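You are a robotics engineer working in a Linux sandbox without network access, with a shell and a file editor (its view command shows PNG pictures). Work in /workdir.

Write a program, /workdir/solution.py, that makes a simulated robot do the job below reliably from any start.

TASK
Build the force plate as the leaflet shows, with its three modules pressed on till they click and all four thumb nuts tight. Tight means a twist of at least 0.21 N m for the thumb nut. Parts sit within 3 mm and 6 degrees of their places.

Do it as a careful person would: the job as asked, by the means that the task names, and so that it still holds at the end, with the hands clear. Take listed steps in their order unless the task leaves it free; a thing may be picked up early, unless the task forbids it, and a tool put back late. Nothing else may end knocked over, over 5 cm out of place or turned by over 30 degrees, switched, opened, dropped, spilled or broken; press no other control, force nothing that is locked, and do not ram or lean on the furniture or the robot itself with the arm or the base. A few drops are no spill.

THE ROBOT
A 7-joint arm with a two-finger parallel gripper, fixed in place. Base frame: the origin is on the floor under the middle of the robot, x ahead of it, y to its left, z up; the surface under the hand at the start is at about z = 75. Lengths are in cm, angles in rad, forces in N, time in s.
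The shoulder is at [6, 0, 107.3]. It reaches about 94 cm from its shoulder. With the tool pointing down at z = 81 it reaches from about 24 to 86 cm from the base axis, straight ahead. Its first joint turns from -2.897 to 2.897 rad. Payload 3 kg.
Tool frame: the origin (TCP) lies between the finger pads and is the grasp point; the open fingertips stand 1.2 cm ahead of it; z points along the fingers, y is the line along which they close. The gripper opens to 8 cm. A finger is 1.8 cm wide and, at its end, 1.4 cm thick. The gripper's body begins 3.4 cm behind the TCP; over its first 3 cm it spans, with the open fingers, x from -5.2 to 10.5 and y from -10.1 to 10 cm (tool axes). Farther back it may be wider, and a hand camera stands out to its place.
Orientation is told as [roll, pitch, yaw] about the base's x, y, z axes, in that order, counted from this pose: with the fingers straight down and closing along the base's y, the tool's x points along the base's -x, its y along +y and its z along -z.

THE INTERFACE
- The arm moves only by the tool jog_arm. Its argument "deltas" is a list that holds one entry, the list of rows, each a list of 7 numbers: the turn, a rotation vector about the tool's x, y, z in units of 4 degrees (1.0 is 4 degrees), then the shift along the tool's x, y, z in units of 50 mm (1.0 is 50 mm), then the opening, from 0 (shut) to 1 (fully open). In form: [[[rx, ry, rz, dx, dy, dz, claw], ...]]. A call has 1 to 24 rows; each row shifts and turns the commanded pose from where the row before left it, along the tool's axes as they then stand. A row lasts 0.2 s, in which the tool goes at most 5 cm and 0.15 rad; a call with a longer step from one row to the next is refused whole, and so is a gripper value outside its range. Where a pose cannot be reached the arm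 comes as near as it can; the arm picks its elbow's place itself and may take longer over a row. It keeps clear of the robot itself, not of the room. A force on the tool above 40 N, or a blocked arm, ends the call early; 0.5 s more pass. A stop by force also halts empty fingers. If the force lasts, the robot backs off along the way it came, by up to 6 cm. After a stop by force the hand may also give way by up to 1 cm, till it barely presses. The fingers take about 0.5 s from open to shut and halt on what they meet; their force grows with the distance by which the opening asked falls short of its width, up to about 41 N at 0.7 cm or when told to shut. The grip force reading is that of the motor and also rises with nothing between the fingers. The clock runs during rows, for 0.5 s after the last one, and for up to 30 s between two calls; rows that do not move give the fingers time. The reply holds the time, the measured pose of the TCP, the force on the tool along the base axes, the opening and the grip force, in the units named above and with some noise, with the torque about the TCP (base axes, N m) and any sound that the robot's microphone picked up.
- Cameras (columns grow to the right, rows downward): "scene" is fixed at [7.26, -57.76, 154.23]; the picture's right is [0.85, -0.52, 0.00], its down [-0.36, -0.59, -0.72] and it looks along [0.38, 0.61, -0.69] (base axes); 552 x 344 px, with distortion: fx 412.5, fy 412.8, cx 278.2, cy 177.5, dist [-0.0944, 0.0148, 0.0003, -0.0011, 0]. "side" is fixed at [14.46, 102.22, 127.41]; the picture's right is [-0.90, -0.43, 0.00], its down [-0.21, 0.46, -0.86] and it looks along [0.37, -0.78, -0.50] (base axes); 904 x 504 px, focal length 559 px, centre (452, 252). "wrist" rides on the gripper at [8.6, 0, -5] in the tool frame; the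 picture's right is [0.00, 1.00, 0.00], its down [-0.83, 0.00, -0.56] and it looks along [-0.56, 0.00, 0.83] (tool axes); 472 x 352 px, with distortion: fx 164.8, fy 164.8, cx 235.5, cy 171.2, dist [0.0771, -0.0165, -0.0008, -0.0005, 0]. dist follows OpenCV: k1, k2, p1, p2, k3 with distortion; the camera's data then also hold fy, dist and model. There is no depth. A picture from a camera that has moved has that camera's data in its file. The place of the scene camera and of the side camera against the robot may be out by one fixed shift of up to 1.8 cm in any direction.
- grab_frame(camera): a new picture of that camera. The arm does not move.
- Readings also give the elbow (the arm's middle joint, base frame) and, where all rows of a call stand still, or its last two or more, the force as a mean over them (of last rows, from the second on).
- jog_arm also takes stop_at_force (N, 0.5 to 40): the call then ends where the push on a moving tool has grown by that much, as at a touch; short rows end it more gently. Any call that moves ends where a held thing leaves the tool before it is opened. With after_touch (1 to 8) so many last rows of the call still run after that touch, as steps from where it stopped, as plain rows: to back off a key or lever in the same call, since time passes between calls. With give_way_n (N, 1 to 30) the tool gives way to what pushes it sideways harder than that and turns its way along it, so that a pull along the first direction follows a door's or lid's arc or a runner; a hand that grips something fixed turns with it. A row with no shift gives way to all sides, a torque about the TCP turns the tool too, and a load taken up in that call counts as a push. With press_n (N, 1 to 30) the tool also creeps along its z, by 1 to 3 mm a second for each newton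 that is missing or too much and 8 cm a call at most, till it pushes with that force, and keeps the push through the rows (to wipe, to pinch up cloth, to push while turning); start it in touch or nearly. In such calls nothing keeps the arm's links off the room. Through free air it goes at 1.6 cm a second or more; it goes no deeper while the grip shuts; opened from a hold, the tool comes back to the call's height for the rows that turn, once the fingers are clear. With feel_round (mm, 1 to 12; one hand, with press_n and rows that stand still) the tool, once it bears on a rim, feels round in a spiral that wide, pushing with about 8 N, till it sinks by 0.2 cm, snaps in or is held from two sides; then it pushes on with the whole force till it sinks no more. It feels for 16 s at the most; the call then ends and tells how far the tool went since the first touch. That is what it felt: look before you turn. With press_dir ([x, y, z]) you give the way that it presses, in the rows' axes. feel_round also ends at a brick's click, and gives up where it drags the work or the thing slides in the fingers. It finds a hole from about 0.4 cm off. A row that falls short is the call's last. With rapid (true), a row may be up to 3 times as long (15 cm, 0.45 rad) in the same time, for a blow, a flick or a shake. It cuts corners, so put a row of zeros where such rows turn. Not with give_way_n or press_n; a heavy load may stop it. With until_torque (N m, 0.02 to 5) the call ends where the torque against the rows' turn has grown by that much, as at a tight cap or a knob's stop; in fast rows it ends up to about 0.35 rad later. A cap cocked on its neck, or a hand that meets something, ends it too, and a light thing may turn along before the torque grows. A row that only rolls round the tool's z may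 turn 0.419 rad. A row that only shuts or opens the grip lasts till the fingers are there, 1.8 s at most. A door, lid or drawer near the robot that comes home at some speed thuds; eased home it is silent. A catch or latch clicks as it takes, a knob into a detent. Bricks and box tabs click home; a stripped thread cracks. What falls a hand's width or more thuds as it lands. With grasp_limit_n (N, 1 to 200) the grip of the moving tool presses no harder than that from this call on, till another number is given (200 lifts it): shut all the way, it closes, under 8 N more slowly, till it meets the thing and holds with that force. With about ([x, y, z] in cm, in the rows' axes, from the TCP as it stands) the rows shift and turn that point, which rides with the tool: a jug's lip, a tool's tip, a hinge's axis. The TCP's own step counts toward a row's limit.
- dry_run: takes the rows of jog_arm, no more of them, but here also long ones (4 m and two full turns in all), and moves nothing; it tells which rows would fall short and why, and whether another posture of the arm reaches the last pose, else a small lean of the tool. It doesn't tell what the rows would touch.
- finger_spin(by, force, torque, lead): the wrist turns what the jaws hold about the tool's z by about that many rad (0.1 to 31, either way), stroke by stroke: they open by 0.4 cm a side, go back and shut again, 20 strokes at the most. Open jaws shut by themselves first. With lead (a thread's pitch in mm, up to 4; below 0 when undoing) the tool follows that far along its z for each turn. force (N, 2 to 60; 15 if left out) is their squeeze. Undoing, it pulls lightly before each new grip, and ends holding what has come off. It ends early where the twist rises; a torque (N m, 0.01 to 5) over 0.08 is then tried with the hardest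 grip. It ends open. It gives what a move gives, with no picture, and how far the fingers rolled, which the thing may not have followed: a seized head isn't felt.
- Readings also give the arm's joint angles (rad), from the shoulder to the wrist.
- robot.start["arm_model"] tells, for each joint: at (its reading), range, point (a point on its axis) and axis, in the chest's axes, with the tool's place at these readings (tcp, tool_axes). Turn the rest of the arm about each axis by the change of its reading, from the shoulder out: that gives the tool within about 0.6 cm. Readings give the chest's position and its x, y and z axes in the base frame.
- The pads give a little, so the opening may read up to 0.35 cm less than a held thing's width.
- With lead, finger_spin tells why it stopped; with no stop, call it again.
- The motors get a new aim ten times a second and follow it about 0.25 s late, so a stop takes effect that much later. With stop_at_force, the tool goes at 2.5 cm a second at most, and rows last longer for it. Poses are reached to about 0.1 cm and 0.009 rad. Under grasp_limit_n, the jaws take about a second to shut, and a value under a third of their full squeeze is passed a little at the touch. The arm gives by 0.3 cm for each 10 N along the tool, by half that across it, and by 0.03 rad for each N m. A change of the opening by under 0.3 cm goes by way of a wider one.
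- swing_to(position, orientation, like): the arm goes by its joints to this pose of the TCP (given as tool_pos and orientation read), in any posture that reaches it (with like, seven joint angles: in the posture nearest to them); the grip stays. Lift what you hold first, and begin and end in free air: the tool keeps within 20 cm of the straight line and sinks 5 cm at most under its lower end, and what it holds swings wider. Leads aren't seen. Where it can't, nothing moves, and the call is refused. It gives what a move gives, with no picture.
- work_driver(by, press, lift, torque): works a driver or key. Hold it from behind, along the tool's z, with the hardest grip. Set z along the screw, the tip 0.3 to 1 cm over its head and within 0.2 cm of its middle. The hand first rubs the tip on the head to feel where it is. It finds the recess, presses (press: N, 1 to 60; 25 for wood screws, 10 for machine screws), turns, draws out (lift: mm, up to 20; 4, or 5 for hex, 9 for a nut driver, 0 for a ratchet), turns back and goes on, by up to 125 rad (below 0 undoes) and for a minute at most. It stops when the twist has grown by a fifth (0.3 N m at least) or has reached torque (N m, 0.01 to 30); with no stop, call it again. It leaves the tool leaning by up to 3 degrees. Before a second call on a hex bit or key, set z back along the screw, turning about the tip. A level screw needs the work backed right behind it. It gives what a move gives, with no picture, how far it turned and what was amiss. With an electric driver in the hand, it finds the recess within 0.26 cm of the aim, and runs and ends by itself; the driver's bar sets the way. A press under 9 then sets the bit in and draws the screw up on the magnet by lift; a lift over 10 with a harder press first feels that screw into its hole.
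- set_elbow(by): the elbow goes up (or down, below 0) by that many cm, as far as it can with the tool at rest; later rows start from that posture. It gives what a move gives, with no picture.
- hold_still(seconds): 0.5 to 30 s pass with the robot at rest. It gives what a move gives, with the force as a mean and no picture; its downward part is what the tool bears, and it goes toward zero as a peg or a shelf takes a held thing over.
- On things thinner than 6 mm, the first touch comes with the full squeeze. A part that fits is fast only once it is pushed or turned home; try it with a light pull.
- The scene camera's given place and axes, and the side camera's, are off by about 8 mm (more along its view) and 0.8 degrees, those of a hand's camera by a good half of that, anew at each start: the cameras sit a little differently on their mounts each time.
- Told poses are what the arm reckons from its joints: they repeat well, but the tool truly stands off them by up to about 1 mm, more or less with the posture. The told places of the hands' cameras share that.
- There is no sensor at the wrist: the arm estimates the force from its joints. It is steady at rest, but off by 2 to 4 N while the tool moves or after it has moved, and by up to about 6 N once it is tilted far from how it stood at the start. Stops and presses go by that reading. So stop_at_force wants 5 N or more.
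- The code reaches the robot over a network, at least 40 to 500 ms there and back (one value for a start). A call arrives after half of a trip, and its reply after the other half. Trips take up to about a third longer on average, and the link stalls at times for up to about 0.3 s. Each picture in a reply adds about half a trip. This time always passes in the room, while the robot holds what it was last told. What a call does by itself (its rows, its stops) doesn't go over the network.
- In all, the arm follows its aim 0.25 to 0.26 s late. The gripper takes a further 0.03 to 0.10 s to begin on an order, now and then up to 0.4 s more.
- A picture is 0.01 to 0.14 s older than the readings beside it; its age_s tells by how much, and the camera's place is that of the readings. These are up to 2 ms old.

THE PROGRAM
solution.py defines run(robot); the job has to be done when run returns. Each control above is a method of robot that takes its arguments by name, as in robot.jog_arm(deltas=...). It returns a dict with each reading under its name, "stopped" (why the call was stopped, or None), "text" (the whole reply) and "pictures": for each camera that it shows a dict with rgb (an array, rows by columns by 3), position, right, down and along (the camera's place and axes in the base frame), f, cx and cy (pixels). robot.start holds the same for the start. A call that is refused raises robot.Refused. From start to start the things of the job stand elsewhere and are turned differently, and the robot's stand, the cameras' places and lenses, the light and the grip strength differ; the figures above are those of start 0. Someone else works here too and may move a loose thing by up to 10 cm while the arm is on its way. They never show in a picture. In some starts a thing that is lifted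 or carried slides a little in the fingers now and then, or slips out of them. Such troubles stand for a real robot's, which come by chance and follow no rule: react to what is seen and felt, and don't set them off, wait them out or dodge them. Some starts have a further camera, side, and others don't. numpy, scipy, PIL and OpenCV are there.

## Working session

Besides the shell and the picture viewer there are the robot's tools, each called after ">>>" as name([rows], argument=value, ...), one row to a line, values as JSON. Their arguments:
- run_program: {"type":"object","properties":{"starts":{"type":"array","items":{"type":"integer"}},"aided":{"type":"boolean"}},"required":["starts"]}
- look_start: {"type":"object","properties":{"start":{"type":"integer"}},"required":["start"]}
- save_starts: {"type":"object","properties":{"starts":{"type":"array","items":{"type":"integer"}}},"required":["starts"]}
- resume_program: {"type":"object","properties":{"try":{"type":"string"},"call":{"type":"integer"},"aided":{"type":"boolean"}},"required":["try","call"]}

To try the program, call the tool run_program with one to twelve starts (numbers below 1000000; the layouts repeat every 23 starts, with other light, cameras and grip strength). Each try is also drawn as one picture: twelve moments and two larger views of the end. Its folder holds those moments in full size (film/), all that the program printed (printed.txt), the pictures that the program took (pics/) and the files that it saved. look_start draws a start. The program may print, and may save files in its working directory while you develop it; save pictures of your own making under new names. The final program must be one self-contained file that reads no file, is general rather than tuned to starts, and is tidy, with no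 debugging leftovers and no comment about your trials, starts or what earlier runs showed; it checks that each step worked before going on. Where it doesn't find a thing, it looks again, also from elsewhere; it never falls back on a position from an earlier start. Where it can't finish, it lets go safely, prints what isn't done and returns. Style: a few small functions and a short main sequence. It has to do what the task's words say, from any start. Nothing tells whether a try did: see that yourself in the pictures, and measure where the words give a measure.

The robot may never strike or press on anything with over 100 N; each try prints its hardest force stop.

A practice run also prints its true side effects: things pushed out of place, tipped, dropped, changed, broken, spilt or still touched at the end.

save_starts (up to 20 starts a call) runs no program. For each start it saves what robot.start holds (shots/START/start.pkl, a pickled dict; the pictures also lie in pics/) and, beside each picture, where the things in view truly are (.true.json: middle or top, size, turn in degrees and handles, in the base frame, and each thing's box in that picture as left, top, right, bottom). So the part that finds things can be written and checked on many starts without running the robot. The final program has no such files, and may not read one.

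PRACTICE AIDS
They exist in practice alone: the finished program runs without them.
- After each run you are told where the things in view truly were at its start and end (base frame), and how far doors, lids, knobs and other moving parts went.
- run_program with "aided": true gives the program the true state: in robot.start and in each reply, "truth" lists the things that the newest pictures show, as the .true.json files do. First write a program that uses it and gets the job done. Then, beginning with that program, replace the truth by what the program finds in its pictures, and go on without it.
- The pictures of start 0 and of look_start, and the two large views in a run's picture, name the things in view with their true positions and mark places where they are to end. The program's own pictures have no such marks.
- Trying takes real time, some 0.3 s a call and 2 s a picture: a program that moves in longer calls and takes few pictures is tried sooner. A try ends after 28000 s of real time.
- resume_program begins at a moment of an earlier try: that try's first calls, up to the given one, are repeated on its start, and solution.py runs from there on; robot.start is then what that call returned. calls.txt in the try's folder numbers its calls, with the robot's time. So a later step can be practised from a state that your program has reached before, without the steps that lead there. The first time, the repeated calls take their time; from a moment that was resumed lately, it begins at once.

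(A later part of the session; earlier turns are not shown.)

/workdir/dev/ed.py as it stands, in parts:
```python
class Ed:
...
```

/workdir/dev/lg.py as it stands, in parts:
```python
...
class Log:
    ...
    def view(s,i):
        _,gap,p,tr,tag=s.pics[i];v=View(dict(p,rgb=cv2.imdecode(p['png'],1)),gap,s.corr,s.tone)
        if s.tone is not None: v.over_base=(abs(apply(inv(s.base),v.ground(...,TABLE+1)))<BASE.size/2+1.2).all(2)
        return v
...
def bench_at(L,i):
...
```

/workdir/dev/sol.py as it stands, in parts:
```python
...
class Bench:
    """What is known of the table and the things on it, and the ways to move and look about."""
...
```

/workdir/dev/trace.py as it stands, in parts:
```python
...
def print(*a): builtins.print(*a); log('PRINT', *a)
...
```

```bash
cd /workdir; sed -n 1,120p src/p1.py; sed -n 138,332p src/p1.py
```

```text
"""Build the force plate as its leaflet shows.

Lengths are in cm and angles in degrees. A pose is a 4 x 4 matrix in the robot's base frame;
the origin of a part is the middle of its underside.
"""
from contextlib import suppress
from dataclasses import dataclass
from functools import cached_property, lru_cache
from itertools import product, takewhile
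from operator import itemgetter
from typing import NamedTuple

import cv2
import numpy as np
from numpy.linalg import inv, norm
from scipy.ndimage import maximum_filter1d
from scipy.optimize import least_squares
from scipy.spatial.transform import Rotation

TABLE = 75.0
FIRST = itemgetter(0)


# ---------------------------------------------------------------- geometry

def shift(x=0.0, y=0.0, z=0.0):
    pose = np.eye(4)
    pose[:3, 3] = x, y, z
    return pose


def turn(x=0.0, y=0.0, z=0.0):
    pose = np.eye(4)
    pose[:3, :3] = cv2.Rodrigues(np.radians([float(x), y, z]))[0]
    return pose


def nudge(step):
    return shift(*step[:3]) @ turn(*step[3:])


def step_between(a, b):
    """The shift and the rotation vector that lead from pose a to pose b, in a's axes."""
    pose = inv(a) @ b
    return np.r_[pose[:3, 3], Rotation.from_matrix(pose[:3, :3]).as_rotvec(degrees=True)]


def apply(pose, points):
    return np.asarray(points) @ pose[:3, :3].T + pose[:3, 3]


def heading(vector):
    return np.degrees(np.arctan2(vector[1], vector[0]))


def unit(vectors):
    return vectors / (norm(vectors, axis=-1, keepdims=True) + 1e-12)


def swing(a, b):
    """The shortest rotation vector that takes direction a to direction b."""
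    axis = np.cross(a, b)
    return unit(axis) * heading((np.dot(a, b), norm(axis)))


class Prism:
    """A convex upright prism. One without height is a mark: the rim of a hole or socket."""

    def __init__(self, outline, bottom, top, smooth=False):
        self.smooth, self.mark, self.sides = smooth, top == bottom, len(outline)
        n, i = self.sides, np.arange(len(outline))
        j = (i + 1) % n
        outward = unit((outline[j] - outline) @ [[0, -1, 0], [1, 0, 0]])
        self.normals = np.vstack([outward, [0, 0, 1], [0, 0, -1]])
        self.offsets = np.r_[(outward[:, :2] * outline).sum(1), top, -bottom]
        self.corners = np.c_[np.tile(outline, (2, 1)), np.repeat([top, bottom], n)]
        self.edges = self.corners[np.r_[np.c_[i, j], np.c_[i, j] + n, np.c_[j, j + n]]]
        self.edge_faces = np.c_[np.tile(i, 3), np.r_[np.repeat([n, n + 1], n), j]]

    def edges_facing(self, eye):
        front = (self.normals @ eye > self.offsets)[self.edge_faces]
        seen = front.any(1)
        if self.smooth:
            seen[2 * self.sides:] &= ~front[2 * self.sides:].all(1)
        if self.mark:
            seen[self.sides:] = False
            seen &= self.facing(eye) > 0
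        return self.edges[seen]

    def facing(self, eye):
        """From -1 to 1: how squarely a mark faces the eye. Those at height 0 are on the underside."""
        middle = self.corners.mean(0)
        return unit(eye - middle)[2] * (1 if middle[2] else -1)

    def hides(self, eye, points, margin):
        slope = (points - eye) @ self.normals.T + 1e-12
        crossing = (self.offsets + margin - self.normals @ eye) / slope
        enter = np.where(slope < 0, crossing, 0).max(1, initial=0)
        leave = np.where(slope > 0, crossing, 1).min(1, initial=1)
        return (enter < leave) & (not self.mark)


def box(length, width, bottom, top, x=0.0, y=0.0):
    square = np.array([[1, 1], [-1, 1], [-1, -1], [1, -1]])
    return Prism(square * [length / 2, width / 2] + [x, y], bottom, top)


def rod(width, bottom, top, x=0.0, y=0.0, sides=24):
    angles = (np.arange(sides) + 0.5) * 2 * np.pi / sides
    outline = np.c_[np.cos(angles), np.sin(angles)] * width / 2 + [x, y]
    return Prism(outline, bottom, top, smooth=True)


def hole(width, z, x=0.0, y=0.0):
    return rod(width, z, z, x, y, sides=12)


# ---------------------------------------------------------------- the kit

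# Tests on the logarithms of brightness (v), red/green (r) and blue/green (b), less the table's.
# How tall a thing of each colour stands on the table.
HEIGHTS = {"steel": 2.2, "white": 2.6, "grey": 1.2, "brown": 1.2, "green": 1.8, "wood": 2.6,
           "yellow": 3.0, "orange": 3.0, "black": 3.7, "blue": 4.0, "table": 0.0, "shade": 0.0}

STUDS = list(product((-10.5, 10.5), (-4.2, 4.2)))
SENSOR_HOLES = [(-10.5, 0.0), (10.5, 0.0)]
PEG_HOLES = list(product((-3.6, 3.6), (-3.05, 3.05)))
FACES = (turn(), turn(y=90), turn(x=180), turn(x=90))
ON_TABLE = (2, 2, 0.03, 0.2, 0.2, 20)
ANY_WAY = (2, 2, 2, 10, 10, 20)


@dataclass(eq=False)
class Kind:
    name: str
    colour: str
    shape: list                 # prisms, the body first
    grips: tuple = ()           # (x, z, heading of the closing line, width), the best first
    entry: float = 0.0          # how far it sinks once it has met its stud, hole or fence
    faces: tuple = FACES        # the ways it can come to rest, upright first
    play: tuple = ON_TABLE      # how freely it shifts and turns where it lies
    aslant: float = 51.0        # how far the fingers may lean against it as it is put in
    thread: float = 0.0         # how far above its seat it rests till it is screwed down
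    coloured: int = 1           # so many of the prisms have the colour
    round: bool = False
    slender: bool = False       # it may lie as well as stand
    clicks: bool = False
    fenced: bool = False        # it lies between the pegs and the handles, with some play

    def __post_init__(self):
        self.corners = np.vstack([prism.corners for prism in self.shape])
        self.hull = np.vstack([prism.corners for prism in self.shape[:self.coloured]])
        self.middle, self.size = (self.hull.min(0) + self.hull.max(0)) / 2, np.ptp(self.hull, axis=0)
        self.bounds = [(self.corners.min(0) + self.corners.max(0)) / 2], np.ptp([self.corners], axis=1) / 2
        self.rests = [shift(z=max(-self.lowest(face), 0)) @ face for face in self.faces[:4 - self.round]]
        self.perch = 0.2 + self.thread + 0.3 * self.clicks      # its greatest height when set on its seat
        self.spins = [turn(z=angle) for angle in range(0, 360, 15 if self.round else 180)]

    def lowest(self, pose):
        return apply(pose, self.corners)[:, 2].min()

    def moved(self, pose, motion):
        """The pose after a motion about the part's middle, in the robot's axes."""
        middle = shift(*apply(pose, self.middle))
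        return middle @ motion @ inv(middle) @ pose

    def settling(self, pose):
        """The rotation vector that takes the part onto its nearest face."""
        ups = [pose[:3, :3] @ (rest @ spin)[2, :3] for rest in self.rests for spin in self.spins]
        return swing(max(ups, key=itemgetter(2)), (0, 0, 1))


class Step(NamedTuple):
    kind: Kind
    host: Kind                  # what carries the part
    seat: np.ndarray            # its pose there


LEAFLET = Kind("leaflet", "paper", [box(30.2, 42, -0.2, 0, x=15.8)], faces=(turn(y=-60),))
BASE = Kind("base", "grey",
            [box(27, 19, 0.3, 1.2), box(3.32, 1.31, 1.2, 1.98, 0, 2),
             box(3.84, 1.06, 1.2, 1.98, -4.2, -7.4), box(1.86, 1.48, 1.2, 1.98, 4.2, -7.4)]
            + [rod(0.74, 1.2, 5.2, x, y + 2, sides=12) for x, y in STUDS])
AMPLIFIER = Kind("amplifier module", "green", [box(5, 3.6, 0, 1.8), box(3.4, 1.4, 0, 0)],
                 ((0, 1.5, 90, 3.6), (0, 1.5, 0, 5.0)), entry=0.8, clicks=True)
BATTERY = Kind("battery module", "orange", [box(5.2, 2.6, 0, 3), box(3.9, 1.15, 0, 0)],
               ((0, 2.2, 0, 5.2), (0, 2.2, 90, 2.6)), entry=0.8, clicks=True)
RADIO = Kind("radio module", "white", [box(3.4, 2.6, 0, 2.6), box(1.95, 1.55, 0, 0)],
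             ((0, 2.0, 0, 3.4), (0, 2.0, 90, 2.6)), entry=0.8, clicks=True)
RING = Kind("load ring", "steel", [rod(3.4, 0, 2.2), hole(0.85, 2.2), hole(0.85, 0)],
            ((0, 1.5, 0, 3.4),), entry=4.0, round=True)
DECK = Kind("deck plate", "blue",
            [box(25, 11.6, 0, 0.6)] + [box(1.2, 3, 0.6, 3.2, x) for x in (-6.35, 6.35)]
            + [hole(0.9, 0.6, x, y) for x, y in STUDS + SENSOR_HOLES + PEG_HOLES],
            ((-6.35, 2.1, 0, 1.2), (6.35, 2.1, 0, 1.2)), entry=1.8, faces=(shift(z=2.2),), play=ANY_WAY)
NUT = Kind("thumb nut", "yellow", [rod(2.96, 0.5, 1.6), rod(1.8, 0, 0.5), hole(0.85, 1.6), hole(0.85, 0)],
           ((0, 1.5, 0, 2.9),), entry=0.45, aslant=3, thread=0.78, coloured=2, round=True)
SENSOR = Kind("vibration sensor", "yellow", [rod(1.62, 1.65, 4.2), rod(1.9, 1.2, 1.65), rod(0.75, 0, 1.2)],
              ((0, 3.3, 0, 1.65),), entry=1.2, faces=(turn(), turn(y=93), turn(x=180)),
              aslant=65, round=True, slender=True)
PEG = Kind("fence peg", "black", [rod(1.38, 1.3, 3.62), rod(0.75, 0, 1.3)],
           ((0, 2.9, 0, 1.35),), entry=1.3, aslant=65, round=True, slender=True)
BOARD = Kind("backing board", "brown", [box(11.2, 4.4, 0, 1.2)], ((0, 1.5, 90, 4.4),), entry=2.6, fenced=True)
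PINE = Kind("pine test piece", "wood", [box(11.2, 4.4, 0, 4.4)], ((0, 3.2, 90, 4.4), (0, 4.5, 90, 4.4)),
            entry=1.4, fenced=True)

HOSTS = {BASE: np.eye(4), DECK: shift(0, 2, 3.4)}
THREAD_PITCH = 0.125
TIGHT = 0.21                    # N m

# The leaflet's steps, in their order.
STEPS = ([Step(AMPLIFIER, BASE, shift(0, 2, 1.2))]
         + [Step(RING, BASE, shift(x, y + 2, 1.2)) for x, y in STUDS]
         + [Step(DECK, BASE, HOSTS[DECK])]
         + [Step(NUT, DECK, shift(x, y, 0.6)) for x, y in STUDS]
         + [Step(SENSOR, DECK, shift(x, y, -0.6)) for x, y in SENSOR_HOLES]
         + [Step(PEG, DECK, shift(x, y, -0.7)) for x, y in PEG_HOLES]
         + [Step(BOARD, DECK, shift(z=0.6)), Step(PINE, DECK, shift(z=1.8))]
         + [Step(BATTERY, BASE, shift(-4.2, -7.4, 1.2)), Step(RADIO, BASE, shift(4.2, -7.4, 1.2))])


# ---------------------------------------------------------------- seeing

CAMERA = shift(8.63, 0, -5.09) @ turn(y=-34.2) @ turn(z=90)


def fingers(gap):
    """Prisms that cover the gripper in a picture, in the tool's frame."""
    return [box(4.2, 20.2, -5, -3.3)] + [prism for side in (-1, 1)
            for prism in (box(2.1, 1.8, -0.9, 1.2, 0, side * (gap / 2 + 0.7)),
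                          box(2.1, 1.8, -1.8, -0.6, 0, side * (gap / 2 + 1.4)),
                          box(2.4, 2.0, -4.0, -1.4, 0, side * (gap / 2 + 1.8)))]


@lru_cache(maxsize=None)
def pixel_rays(rows, columns, fx, fy, cx, cy, distortion):
    pixels = np.dstack(np.meshgrid(np.arange(columns) + 0.5, np.arange(rows) + 0.5))
    matrix = np.array([[fx, 0, cx], [0, fy, cy], [0, 0, 1]])
    flat = cv2.undistortPoints(pixels.reshape(-1, 1, 2), matrix, np.array(distortion))
    return np.dstack([flat.reshape(rows, columns, 2), np.ones((rows, columns))])


def grown(mask, pixels):
    return cv2.dilate(np.uint8(mask), np.ones((2 * pixels + 1,) * 2)) > 0


class View:
    """A picture of the wrist camera, with the poses of the camera and of the tool."""

    def __init__(self, picture, gap, correction, table_tone=None):
        self.told = shift(*picture["position"])
        axes = np.transpose([picture[axis] for axis in ("right", "down", "along")])
        self.told[:3, :3] = Rotation.from_matrix(axes).as_matrix()
        self.tool = self.told @ inv(CAMERA)
        self.lens = (picture["f"], picture.get("fy", picture["f"]), picture["cx"], picture["cy"],
                     tuple(picture.get("dist", np.zeros(5))))
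        self.rgb = np.float32(picture["rgb"])
        self.size = np.array(self.rgb.shape[1::-1])
        self.fingers = fingers(gap)
        self.table_tone = table_tone
        self.over_base = True       # where the picture may show the base
        self.correct(correction)

    def correct(self, correction):
        self.camera = self.told @ correction
        self.open = ~self.cover(self.fingers, self.tool)
        self.labels = {}

    def pixels(self, points):
        fx, fy, cx, cy, (k1, k2, p1, p2, _) = self.lens
        local = (points - self.camera[:3, 3]) @ self.camera[:3, :3]
        x, y = local[:, :2].T / np.maximum(local[:, 2], 0.1)
        r = np.minimum(x * x + y * y, 4)
        gain = 1 + k1 * r + k2 * r * r
        return np.transpose([(x * gain + 2 * p1 * x * y + p2 * (r + 2 * x * x)) * fx + cx - 0.5,
                             (y * gain + 2 * p2 * x * y + p1 * (r + 2 * y * y)) * fy + cy - 0.5])

    @cached_property
    def slopes(self):
        """For each pixel, how far its ray runs while it sinks by 1 cm."""
        rays = pixel_rays(*self.rgb.shape[:2], *self.lens) @ self.camera[:3, :3].T
        return np.float32(rays / np.maximum(-rays[..., 2:], 1e-3))

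    def ground(self, where, z):
        """The points at height z that the pixels show."""
        return self.camera[:3, 3] + self.slopes[where] * np.expand_dims(self.camera[2, 3] - z, -1)

    def outline(self, corners, pose):
        return cv2.convexHull(np.float32(self.pixels(apply(pose, corners))).clip(-2000, 2000))[:, 0]

    def cover(self, shape, pose):
        mask = np.zeros(self.rgb.shape[:2], np.uint8)
        for prism in shape:
            cv2.fillConvexPoly(mask, np.int32(self.outline(prism.corners, pose).round()), 1)
        return mask > 0

    @cached_property
    def tones(self):
        """Brightness and hue of each pixel against the table around it."""
        log = np.log(cv2.GaussianBlur(self.rgb, (0, 0), 0.7) + 8)
        tone = log @ np.float32([[0, 1, 0], [1, -1, -1], [0, 0, 1]])
        plain = cv2.morphologyEx(log, cv2.MORPH_GRADIENT, np.ones((5, 5))).max(2) < 0.08
        plain &= self.open & (norm(self.slopes, axis=2) < 2.2)
        if self.table_tone is None:
            bright = tone[..., 0] > np.percentile(tone[plain][:, 0], 95) - 0.25
            self.table_tone = np.median(tone[plain & bright], axis=0)
        table = self.table_tone
        for tolerance in ((0.45, 0.03, 0.06), (0.15, 0.02, 0.04)):
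            weight = plain & (abs(tone - table) < tolerance).all(2)
            usual = np.median(tone[weight], axis=0) if weight.sum() > 500 else self.table_tone
            sums = cv2.blur(cv2.blur(np.dstack([tone, weight]) * weight[..., None], (71, 71)), (71, 71))
            table = (sums[..., :3] + 0.01 * usual) / (sums[..., 3:] + 0.01)
        return cv2.split(np.float32(tone - table))

    def shows(self, colour):
```

```bash
cd /workdir; cat src/p4.py
```

```text
def approach(bench, kind, view, pose, goal):
    """Bring the open hand over a part and look again: (grasp, whether it leads straight to the goal)."""
    for _ in range(2):
        for grasp, direct in plan(bench, kind, view, pose, goal)[:30]:
            bench.arm.opening = grasp.opening
            if bench.travel(shift(z=4.5) @ grasp.tool, [grasp.tool]):
                break
        else:
            raise Cramped("it is out of reach")
        close = bench.picture()
        former, pose = pose, (refit if kind is DECK else fit)([view, close], kind, pose, kind.play)[1]
        if overlap(close, kind, pose) < 0.5 and fit([close], kind, pose, [0.03] * 6, reaches=(2,))[0] < 0.45:
            if any(norm(former[:3, 3] - point) < 1 for point in bench.unseen):
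                return grasp, direct
            bench.unseen.append(former[:3, 3])
            raise Moved("it is not seen where it was")
        if norm(swing(former[:3, 2], pose[:3, 2])) < 4:
            break
    grasp.tool[:3, 3] = apply(pose @ inv(former), grasp.tool[:3, 3])
    return grasp, direct


def take(arm, grasp):
    if arm.lower(grasp.tool, 10) > 0.5:
        raise Cramped("something is in the way of the fingers")
    if arm.set_opening(0) or not -0.4 < arm.gap - grasp.width < 0.8:
        arm.set_opening(grasp.opening)
        arm.follow([grasp.tool, shift(z=4.5) @ grasp.tool], speed=6)
        raise Cramped("the fingers did not get a good hold")
    x, _, z = step_between(arm.tool, grasp.tool)[:3]
    grasp.held = shift(x, 0, z) @ grasp.held
    arm.load = grasp
    arm.rise(5, speed=6)


def shove(bench, kind, view, pose):
    """Gently push a part that cannot be taken where it lies into the open."""
    arm = bench.arm
    arm.opening = 0
    for start, end in shoves(bench, kind, view, pose)[:20]:
        if bench.travel(shift(z=4.5) @ start, [start, end]):
            if arm.lower(start, 8) < 0.5:
                arm.follow([end], speed=2.5, stop_at_force=10)
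            return arm.rise(5)


def in_hand(view, grasp):
    """The pose of the held part in the tool's frame. It may have slid down, and the deck may sag."""
    kind, expected = grasp.kind, view.tool @ grasp.held
    play = (1, 1, 1, 5, 5, 3) if kind is DECK else (0.05, 0.05, 0.3, 0.3, 0.3, 0.3)
    support, pose = max((fit([view], kind, shift(z=-slide) @ expected, play) for slide in (0, 0.5)), key=FIRST)
    if support < (0.12 if kind.slender else 0.25):
        raise Setback("it does not sit well in the fingers")
    if kind is not DECK:
        slide = (expected - pose)[2, 3]
        pose = shift(z=-slide * (slide > 0.25 and support > 0.8 and not kind.slender)) @ expected
    return inv(view.tool) @ pose


def carry(bench, targets, height):
    """Bring the held part to this height above the first of the targets in reach, and tell which that is."""
    for _, target in targets:
        goal = target @ inv(bench.arm.load.held)
        if bench.travel(shift(z=height) @ goal, [goal]):
            return target
    raise Setback("its place is out of reach")


def set_down(bench):
    """Set the held part down on a free spot, so that it can be taken in a better way."""
    arm, grasp = bench.arm, bench.arm.load
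    target = carry(bench, resting_poses(bench, grasp, bench.free_spot(), bench.solids()), 3)
    arm.lower(target @ inv(grasp.held), 7, speed=1.5)
    arm.release()
    bench.detour += DETOUR


def put_back(bench):
    """Set down what is held, on a free spot or where it came from, and bring the hand up."""
    arm = bench.arm
    if arm.load and arm.load.kind is not DECK:
        with suppress(Setback):
            set_down(bench)
    if grasp := arm.load:
        bench.travel(shift(z=4.5) @ grasp.tool)
        arm.lower(shift(z=grasp.tool[2, 3] - arm.aim[2, 3]) @ arm.aim, 8)
    arm.release()
    arm.rise(max(CRUISE - arm.aim[2, 3], 0))


def line_up(bench, host, seat):
    """Hold the part just above its seat, going by a picture of both; the tool's pose when it is home."""
    grasp, view = bench.arm.load, bench.picture()
    grasp.held = in_hand(view, grasp)
    hidden = grasp.kind is DECK
    place = bench.base if hidden else bench.locate(view, host, [(grasp.kind, view.tool @ grasp.held)])
    goal = place @ seat @ inv(grasp.held)
    bench.arm.follow([shift(z=grasp.kind.entry + 0.4) @ goal], speed=5)
    return goal


def work_in(arm, kind, goal):
    """Lower the held part, feeling for its seat where it catches; how far it stays short of the goal."""
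    short = arm.lower(goal, 7, speed=1.5)
    if short > 0.15:
        short = arm.press(9) - goal[2, 3]
    if short > (0.15 if kind.thread else 0.4 if kind.clicks else 0.25):
        short = arm.press(10, feel_round=4) - goal[2, 3]
    if kind is DECK and short < 1:
        rocking = np.sin(np.outer(np.linspace(0, 2 * np.pi, 25), (2, 3, 0, 0, 0, 4))) * (0.15, 0.15, 0, 0, 0, 0.8)
        short = arm.press(8, np.diff(rocking, axis=0)) - goal[2, 3]
    if kind.clicks and short < kind.entry - 0.25:
        short = arm.press(24) - goal[2, 3]
    if kind.fenced and short < 0.25:
        arm.follow([shift(*(goal - arm.aim)[:2, 3] / 2) @ arm.aim])
    return short


def start_thread(bench):
    """Give the held nut its first part of a turn, so that it stays on its stud."""
    arm, solids = bench.arm, bench.solids()
    nut = shift(*(arm.aim @ arm.load.held)[:3, 3])
    poses = [nut @ shift(z=THREAD_PITCH * angle / 360) @ turn(z=angle) @ inv(nut) @ arm.aim
             for angle in range(-8, -190, -8)]
    arm.follow([arm.aim, *takewhile(lambda tool: bench.pose_cost(tool, 3.8, solids) < BARRED, poses)])


def put_in(bench, step):
    """Set the held part on its seat and let go of it."""
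    arm, kind = bench.arm, step.kind
    targets = landings(bench, arm.load, bench.place_of(step) @ shift(z=kind.thread), bench.solids())
    seat = inv(bench.base @ HOSTS[step.host]) @ carry(bench, targets, kind.entry + 2.5)
    arm.sounds = ""
    for _ in range(3):
        short = work_in(arm, kind, line_up(bench, step.host, seat))
        if short < (0.7 if kind.slender else 0.25) or "snap" in arm.sounds:
            if kind.thread:
                start_thread(bench)
            return arm.release()
        arm.rise(max(kind.entry + 2.5 - short, 1))
    raise Setback("it would not go in")


def standing_proud(bench, step, nearby=False):
    """How far above its seat the part is seen to sit, at its highest corner; infinite if it is not there."""
    kind, slack = step.kind, 0.03 if step.kind.round or step.kind.clicks else 0.3
    for stay in (nearby and kind is not DECK, False):
        pose = bench.place_of(step)
        if view := bench.picture() if stay else bench.look_at(pose[:3, 3], bench.arm.other_twist, 19, oblique=True):
            pose = bench.locate(view, step.host, [(kind, pose)]) @ step.seat
            support, found = max((fit([view], kind, pose @ shift(z=z), (slack, slack, 0.5, 0.7, 0.7, 3),
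                                      others=bench.assembly(), reaches=(4, 3, 2)) for z in (0, 0.4, 0.8)), key=FIRST)
            errors = apply(inv(pose) @ found, kind.corners) - kind.corners
            *aside, height = errors.mean(0)
            patch = view.label(kind.colour)[view.cover(kind.shape[:1], found)]
            present = support > 0.45 and (patch == 3).sum() > 0.18 * (patch > 0).sum()
            if present and norm(aside) < (0.24 if kind.fenced else 0.3) and height > -0.35:
                return errors[:, 2].max() if kind is DECK else height
    return np.inf


def press_home(bench, step):
    """Press a part into its seat with the shut fingers."""
    arm, solids = bench.arm, bench.solids()
    top = bench.place_of(step) @ shift(z=step.kind.corners[:, 2].max() + 1.2)
    tools = [top @ turn(z=yaw) @ DOWN for yaw in range(0, 360, 15)]
    tool = min(tools, key=lambda pose: bench.pose_cost(pose, 0, solids))
    arm.opening = 0
    if bench.travel(shift(z=2) @ tool, [tool]):
        arm.lower(tool, 7)
        arm.press(28 if step.kind.clicks else 10)
        arm.rise(5)
    arm.set_opening(8)


def tighten(bench, step):
    """Screw a nut down, stroke by stroke, till it resists three times running."""
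    def over(twist, height=1.9):
        return from_polar(azimuth, radius, z + height, twist)

    arm, solids = bench.arm, bench.solids()
    azimuth, radius, z = to_polar(bench.place_of(step))[:3]
    twists = np.arange(TWISTS[0], TWISTS[1] + 1, 15)
    free = twists[[bench.pose_cost(over(twist), 3.8, solids) < BARRED for twist in twists]]
    stroke = max(np.split(free, np.flatnonzero(np.diff(free) > 15) + 1), key=len)
    arm.opening = 3.8
    if len(stroke) < 3 or not bench.travel(over(stroke[-1], 5)) or arm.lower(over(stroke[-1]), 10) > 0.4:
        raise Setback("the hand cannot get round it")
    turns_left, stops, resisted = step.kind.thread / THREAD_PITCH, 0, False
    while turns_left > -1.5 and stops < 3:
        if arm.twist < stroke[0] + 90:
            arm.twist_to(stroke[-1])
        start = arm.twist
        arm.follow([over(start)], speed=6)
        arm.set_opening(0)
        if abs(arm.gap - step.kind.grips[0][3]) > 0.3:
            arm.release()
            raise Setback("it has left its stud")
        stopped = arm.twist_to(stroke[0], THREAD_PITCH, 16, until_torque=TIGHT + 0.05)
        turns_left -= max(start - arm.twist, 20) / 360
        stops = stops * (start - arm.twist < 75) + 1 if stopped and turns_left < 2 else 0
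        resisted |= stops > 0
        arm.set_opening(3.8)
    arm.rise(4)
    if not resisted:
        raise Setback("it turns without getting tight")


def make_fast(bench, step):
    """Check that a part has been put in, and click or screw it home."""
    kind = step.kind
    height = standing_proud(bench, step, nearby=True)
    loose = kind.thread or kind.clicks and "snap" not in bench.arm.sounds or kind.slender and height > 0.25
    if loose and height < np.inf:
        (tighten if kind.thread else press_home)(bench, step)
        height = standing_proud(bench, step, nearby=True)
    if height > (0.6 if kind.clicks and "snap" in bench.arm.sounds else 0.4 if kind in (DECK, PINE) else 0.25):
        raise Setback("it stands proud of its seat" if height < np.inf else "it is not seen in its place")


def is_on_seat(kind, pose, goal):
    x, y, z = (inv(goal) @ pose)[:3, 3]
    return pose[2, 2] > 0.99 and np.hypot(x, y) < (0.15 if kind.fenced else 0.3) and z < kind.perch


def fetch(bench, step, view, pose):
    """Take a part and put it in; False if it had to be set down on the way, to be taken anew."""
    grasp, direct = approach(bench, step.kind, view, pose, bench.place_of(step))
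    bench.tried.append(grasp.tool)
    take(bench.arm, grasp)
    if direct:
        put_in(bench, step)
    else:
        set_down(bench)
    return direct


def mount(bench, step):
    """Do one step of the leaflet, beginning anew whenever something goes wrong."""
    arm, kind = bench.arm, step.kind
    bench.detour, bench.tried, bench.unseen, balks = DETOUR, [], [], 0
    for attempt in range(20):
        try:
            over_seat = attempt and norm((arm.tool - bench.place_of(step))[:2, 3]) < 3 and not arm.load
            if attempt:
                put_back(bench)
                bench.places_to_look(kind).insert(0, np.r_[arm.tool[:2, 3], TABLE])
            if bench.base_lost or kind is DECK:
                bench.find_base()
            if over_seat and standing_proud(bench, step) < kind.perch:
                bench.hints[kind].pop(0)
                return make_fast(bench, step)
            view, pose = bench.find(kind)
            if balks > 1:
                balks = 0
                shove(bench, kind, view, pose)
            elif is_on_seat(kind, pose, bench.place_of(step)) or fetch(bench, step, view, pose):
                return make_fast(bench, step)
        except Setback as trouble:
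            print(f"{kind.name}: {trouble}; trying again")
            balks = balks + 1 if isinstance(trouble, Cramped) else 0
            if not isinstance(trouble, Moved):
                bench.fallen.add(kind)
    raise Setback(f"the {kind.name} could not be put in place")


def run(robot):
    bench = Bench(robot)
    try:
        bench.survey()
        for step in STEPS:
            mount(bench, step)
            bench.built.append(step)
        print("The force plate is built.")
    except (Setback, Missing, robot.Refused) as trouble:
        print(f"Stopped: {trouble}. Not done:", ", ".join(step.kind.name for step in STEPS[len(bench.built):]))
    with suppress(Setback):
        put_back(bench)
```

```bash
cd /workdir; cp -r src dev/src033; cat > /tmp/e.py <<'EOF'
from ed import Ed
with Ed('p1') as e:
    e('(v > -0.75) & (abs(r + 0.5 * b) < 0.025) & (b > -0.13)','(v > -0.75) & (abs(r + 0.7 * b) < 0.025) & (b > -0.13)')
    e('(v > -1.2) & (r + 0.6 * b > 0.025) & (r > -0.045)','(v > -1.2) & (r + 0.7 * b > 0.03) & (r > -0.045)')
    e('''        for tolerance in ((0.45, 0.03, 0.06), (0.15, 0.02, 0.04)):
            weight = plain & (abs(tone - table) < tolerance).all(2)
''','''        for daylight, tolerance in ((4, (0.45, 0.025, 0.13)), (0, (0.15, 0.02, 0.04))):
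            v, r, b = cv2.split(np.float32(tone - table))
            weight = plain & (abs(np.dstack([v - daylight * b, r + 0.75 * b, b])) < tolerance).all(2)
''')
EOF
cd dev; PYTHONPATH=. python /tmp/e.py; bash build.sh trace skip; cd /workdir/dev; cat t61.py; cat t58.py; cat t56.py; cat lg.py; sed -n '/^class Arm/,$p' ../src/p2.py
```

```text
1624 dev/sol.py
from lg import *
ims=[]
for a in sys.argv[1:]:
    run,i=a.split('/');v=Log(run).view(int(i));m=np.zeros(v.rgb.shape,np.uint8)
    m[v.shows('shade')]=(0,90,0);m[v.shows('paper')]=(120,60,60)
    for c in ('table','steel','grey','blue','wood','orange','yellow'): m[v.shows(c)]=PAL[c]
    ims+=[cv2.resize(x[::-1,::-1],(396,295),interpolation=cv2.INTER_AREA) for x in (np.uint8(v.rgb),m)]
sheet(ims)
from lg import *
ims=[]
for run in runs(sys.argv[1]):
    L=Log(run);_,top,bare=L.of('scan')[0];im=np.zeros((220,220,3),np.uint8);im[top>0]=(90,60,60);im[(bare>0)&(top>0)]=(160,160,160);im[(bare>0)&(top==0)]=(0,120,0)
    t2=L.of('plan')[-1][5];im[(t2>0)&(top==0)]=(200,0,200)
    im[cell(L.leaflet)]=(255,255,0)
    for r in L.pics:
        im[cell(np.array(r[2]['position']))]=(255,0,0)
    im=cv2.resize(im[60:,40:][::-1,::-1],None,fx=2.2,fy=2.2,interpolation=0);cv2.putText(im,run,(3,12),0,.45,(255,255,255));ims.append(im)
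sheet(ims)
from lg import *
import sol
_f=sol.fit;R=[]
def f(*a,**k):
    r=_f(*a,**k);R.append(r[0]);return r
sol.fit=f
for run in runs(sys.argv[1]):
    L=Log(run);S=L.leaflet;o=S[:22].mean(0);x=unit(S[22*16]-S[0]);y=unit(S[21]-S[0]);T=np.eye(4);T[:3,:3]=np.transpose([x,y,np.cross(x,y)]);T[:3,3]=o
    V=[L.view(i) for i,p in enumerate(L.pics[:40]) if p[4]==''];out=[]
    for W in ([v for v in V if v.tool[2,3]>100],V):
        R.clear();t=time.time();s,P=find_leaflet(W,L.base[:3,3]);out+=[int(s),np.sort(R)[::-1][[0,5,13]].round(2),step_between(T,P).round(1)[[1,2,3]],'%.0fs'%(time.time()-t)]
    print(run,*out)
import pickle,glob,sys,re,time
from sol import *
from vis0 import sheet
KINDS={k.name:k for k,_,_ in STEPS}
PAL={'table':(90,90,90),'steel':(0,255,255),'white':(255,255,255),'grey':(130,130,200),'blue':(0,0,255),'green':(0,200,0),'wood':(200,170,110),'brown':(110,40,20),'yellow':(255,255,0),'orange':(255,120,0),'black':(255,0,255)}
class Log:
    def __init__(s,run):
        s.run=run;s.rec=[];f=open(f'/workdir/runs/{run}/log.pkl','rb')
        while True:
            try:s.rec.append(pickle.load(f))
            except Exception:break
        s.pics=[r for r in s.rec if r[0]=='pic'];sv=s.of('survey');_,s.corr,s.tone,s.base,s.leaflet=sv[0] if sv else (0,np.eye(4),None,0,0)
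    def of(s,k): return [r for r in s.rec if r[0]==k]
    def view(s,i):
        _,gap,p,tr,tag=s.pics[i];v=View(dict(p,rgb=cv2.imdecode(p['png'],1)),gap,s.corr,s.tone)
        if s.tone is not None: v.over_base=(abs(apply(inv(s.base),v.ground(...,TABLE+1)))<BASE.size/2+1.2).all(2)
        return v
    def bench(s):
        b=Bench.__new__(Bench);b.base=s.base;b.built=[];b.leaflet=s.leaflet;b.wall=np.eye(4);b.fallen=set();b.tried=[];b.detour=8;b.bare,b.top=s.of('plan')[-1][4:6];return b
def runs(n): return sorted((p.split('/')[-1] for p in glob.glob(f'/workdir/runs/{n}_start*')),key=lambda r:int(r.split('start')[1]))
def crop(v,items,size=150,pad=10,text='',mask=None,others=(),dots=True):
    uv=np.vstack([v.pixels(apply(T,p.corners)) for k,T in items[:1] for p in k.shape]).clip(0,v.size);c=(uv.min(0)+uv.max(0))/2;h=np.ptp(uv,axis=0).max()/2+pad;sc=size/2/h
    M=np.array([[-sc,0,size/2+sc*c[0]],[0,-sc,size/2+sc*c[1]]]);src=255*(v.rgb/255)**.75 if mask is None else np.dstack([np.float32(mask)*255]*3)
    im=np.uint8(cv2.warpAffine(src,M,(size,size),flags=cv2.INTER_CUBIC).clip(0,255))
    for k,T in items if dots else ():
        e=find_edges(v,k.shape,T,others,2);ok=(abs(misses(v,T,e))<1)&(e[3]>0)
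        for u,o in zip(v.pixels(apply(T,e[0]))@M[:,:2].T+M[:,2],ok): cv2.circle(im,tuple(int(a) for a in u.round()),0 if size<200 else 1,(0,255,0) if o else (255,0,255),-1)
    cv2.putText(im,text,(1,10),0,.38,(255,0,0));return im
def bench_at(L,i):
    b=L.bench();n=-1
    for r in L.rec:
        if r[0]=='pic':
            n+=1
            if n>i:break
        elif r[0]=='state': b.built=STEPS[:r[2]];b.base=r[3]
        elif r[0]=='plan': b.bare,b.top=r[4:6]
        elif r[0]=='scan': b.top,b.bare=r[1:3]
    b.detour=DETOUR;b.tried=[];return b
class Arm:
    def __init__(self, robot):
        self.robot = robot
        self.reading = robot.start
        self.aim = self.tool        # the commanded pose, about which the tool hunts a little
        self.opening = 8.0
        self.load = None            # the grasp of what is in the hand
        self.sounds = ""

    @property
    def tool(self):
        rotation = Rotation.from_euler("xyz", self.reading["orientation"]).as_rotvec(degrees=True)
        return shift(*self.reading["tool_pos"]) @ turn(*rotation) @ DOWN

    @property
    def gap(self):
        return self.reading["finger_gap"]

    @property
    def twist(self):
        return to_polar(self.aim)[3]

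    @property
    def other_twist(self):
        return self.twist + (90 if self.twist < np.mean(TWISTS) else -90)

    def rows(self, steps):
        return [[[float(value) for value in (*step[3:] / 4, *step[:3] / 5, self.opening / 8)] for step in steps]]

    def jog(self, steps, **options):
        """Run steps in the tool's axes; tell why they were stopped, if they were."""
        for first in range(0, len(steps), 24):
            self.reading = self.robot.jog_arm(deltas=self.rows(steps[first:first + 24]), **options)
            self.sounds += str(self.reading.get("heard", ""))
            for step in steps[first:first + 24]:
                self.aim = self.aim @ nudge(step)
            error, stopped = step_between(self.aim, self.tool), self.reading["stopped"]
            astray = stopped or norm(error[:3]) > 0.25 or norm(error[3:]) > 1.5
            self.aim = self.tool if astray else self.aim @ nudge(0.25 * error)
            if self.load and (self.gap < self.load.width - 0.55 or "left the tool" in str(stopped)):
                self.load = None
                raise Setback("it slipped out of the fingers")
            if any(key.startswith("out of reach") for key in self.reading):
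                raise Setback("the arm has come to the end of its reach")
            if stopped:
                break
        return stopped

    def take_posture(self, reading):
        """Go by the joints to the pose and the posture of an earlier reading."""
        self.reading = self.robot.swing_to(position=reading["tool_pos"], orientation=reading["orientation"],
                                           like=reading["joint angles"])
        self.aim = self.tool

    def follow(self, poses, speed=24.0, **options):
        steps, start = [], self.aim
        for goal in poses:
            whole = step_between(start, goal)
            count = int(max(norm(whole[:3]) / (0.2 * speed), norm(whole[3:]) / 8.4)) + 1
            steps += [step_between(nudge(whole * k / count), nudge(whole * (k + 1) / count)) for k in range(count)]
            start = goal
        return self.jog(steps, **options)

    def can_follow(self, poses):
        poses = [self.aim] + poses[::-(len(poses) // 24 + 1)][::-1]
        steps = [step_between(a, b) for a, b in zip(poses, poses[1:])]
        return "would fall short" not in self.robot.dry_run(deltas=self.rows(steps))

    def rise(self, height, speed=10):
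        self.follow([shift(z=height) @ self.aim], speed)

    def lower(self, goal, force, speed=2.5):
        """Go down to the goal unless something is in the way; how far it stayed short."""
        self.follow([goal], speed, stop_at_force=force)
        return self.tool[2, 3] - goal[2, 3]

    def set_opening(self, opening):
        self.opening = min(opening, 8.0)
        return self.jog(np.zeros((1, 6)))

    def release(self):
        self.load = None
        self.set_opening(self.gap + 0.9)
        self.rise(5)

    def press(self, force, steps=np.zeros((4, 6)), **options):
        """Push straight down with this force, then take the push off; the tool's height at its deepest."""
        self.jog(steps, press_n=force, press_dir=(-self.tool[2, :3]).tolist(), **options)
        deepest = self.tool
        if not self.reading["stopped"]:
            self.rise(0.03 * force)
        self.aim[2, 3] = deepest[2, 3]
        return deepest[2, 3]

    def twist_to(self, twist, sink=0.0, stride=23.5, **options):
        """Roll about the tool's own axis, sinking by so much for each full turn."""
        angle = self.twist - twist
        count = int(abs(angle) / stride) + 1
        return self.jog(np.tile([0, 0, sink * angle / 360, 0, 0, angle], (count, 1)) / count, **options)
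```

```bash
cd /workdir/dev; cat > t64.py <<'EOF'
from lg import *
L=Log('033_start97')
for i in (47,59,89):
    v=L.view(i);b=bench_at(L,i)
    import inspect
    if i==47: print(inspect.getsource(Bench.identify)); print(inspect.getsource(recognise)); print(inspect.getsource(spot))
EOF
python t64.py; rm -f /tmp/a.png; python t61.py 033_start97/47 033_start97/89 033_start100/0 033_start100/1; grep -n -i "snap" ../runs/033_start100/out.txt | cut -c1-220 | head
```

```text
    def identify(self, view, kind, radius):
        """(score, pose) of the loose parts of this kind within a radius of the camera, best first."""
        found = [item for item in recognise(view, kind, radius, self.floor, kind in self.fallen)
                 if self.is_loose(view, kind, item[1])]
        rivals = self.rivalry(view, kind, [pose for _, pose in found], radius)
        return [item for item, rival in zip(found, rivals) if rival < max(item[0], 0.55)]

def recognise(view, kind, radius, floor, fallen):
    """(score, pose) for the parts of this kind in a view, judged by their colour and their edges."""
    found = []
    for score, rough in spot(view, kind, radius, floor, fallen)[:20 if fallen else 10]:
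        for half in (0, 180) if abs(rough[2, 2]) < 0.5 else (0,):
            edges, pose = fit([view], kind, kind.moved(rough, turn(z=half)), kind.play,
                              reaches=(8, 5, 3, 2) if kind is DECK else (3, 2))
            for darkness in hollows([view], kind, pose):
                edges = (edges + 2 * darkness) / 3
            if kind is PINE and drilled(view, kind, pose):
                edges /= 4
            found.append((edges * (score + overlap(view, kind, pose)) / 2, pose))
    found.sort(key=FIRST, reverse=True)
    middles = [apply(pose, kind.middle) for _, pose in found]
    return [item for k, item in enumerate(found) if all(norm((middles[k] - other)[:2]) > 1.8 for other in middles[:k])]

def spot(view, kind, radius=80, floor=lambda point: TABLE, fallen=False):
    """Rough (score, pose) for each patch of colour that could be a part of this kind."""
    found = []
    own = np.uint8(view.label(kind.colour) == 3)
    for contour in cv2.findContours(own, cv2.RETR_EXTERNAL, cv2.CHAIN_APPROX_SIMPLE)[0]:
        if cv2.contourArea(contour) < 2 * np.sort(kind.size)[1:].prod():
            continue
        patch = cv2.drawContours(np.zeros_like(own), [contour], 0, 1, -1)
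        depth = cv2.distanceTransform(np.pad(patch, 1), cv2.DIST_L2, 3)[1:-1, 1:-1]
        core = depth > 0.8 * depth.max()
        z = max(floor(view.ground(core, TABLE + height).mean(0)) for height in (2, 5))
        for rest in kind.rests if fallen else kind.rests[:1 + kind.slender]:
            middle = apply(rest, kind.middle)
            point = np.median(view.ground(core, z + middle[2]), axis=0)
            if norm((point - view.camera[:3, 3])[:2]) > radius:
                continue
            yaws = range(0, 360, 20) if abs(rest[2, 2]) < 0.9 else [0] if kind.round else range(0, 180, 20)
            trials = [shift(*point) @ turn(z=yaw) @ shift(*-middle) @ rest for yaw in yaws]
            scores = [overlap(view, kind, trial) for trial in trials]
            if max(scores) > 0.15:
                found.append(climb(lambda pose: overlap(view, kind, pose), trials[np.argmax(scores)], kind))
    return sorted(found, key=FIRST, reverse=True)

1055: #767 4 {'press_n': 28} 1200.0 [37.65, 24.22, 80.46] [0.0, 0.003, 0.232] F [-12.4, -1.9, 29.6] T [-0.33, 0.26, -0.11] g 0.0 24.8 q [-0.3, 2.7, 0.2, 0.2, 0.2]  {'heard': 'snap'} (3.1s)
1090: #789 4 {'press_n': 24} 1234.1 [37.68, 15.73, 77.79] [0.003, 0.0, -0.031] F [-3.3, -3.3, 23.1] T [-0.14, 0.32, 0.04] g 3.36 31.9 q [-0.2, 2.8, 0.4, 0.1, 0.2]  {'heard': 'snap'} (4.0s)
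```

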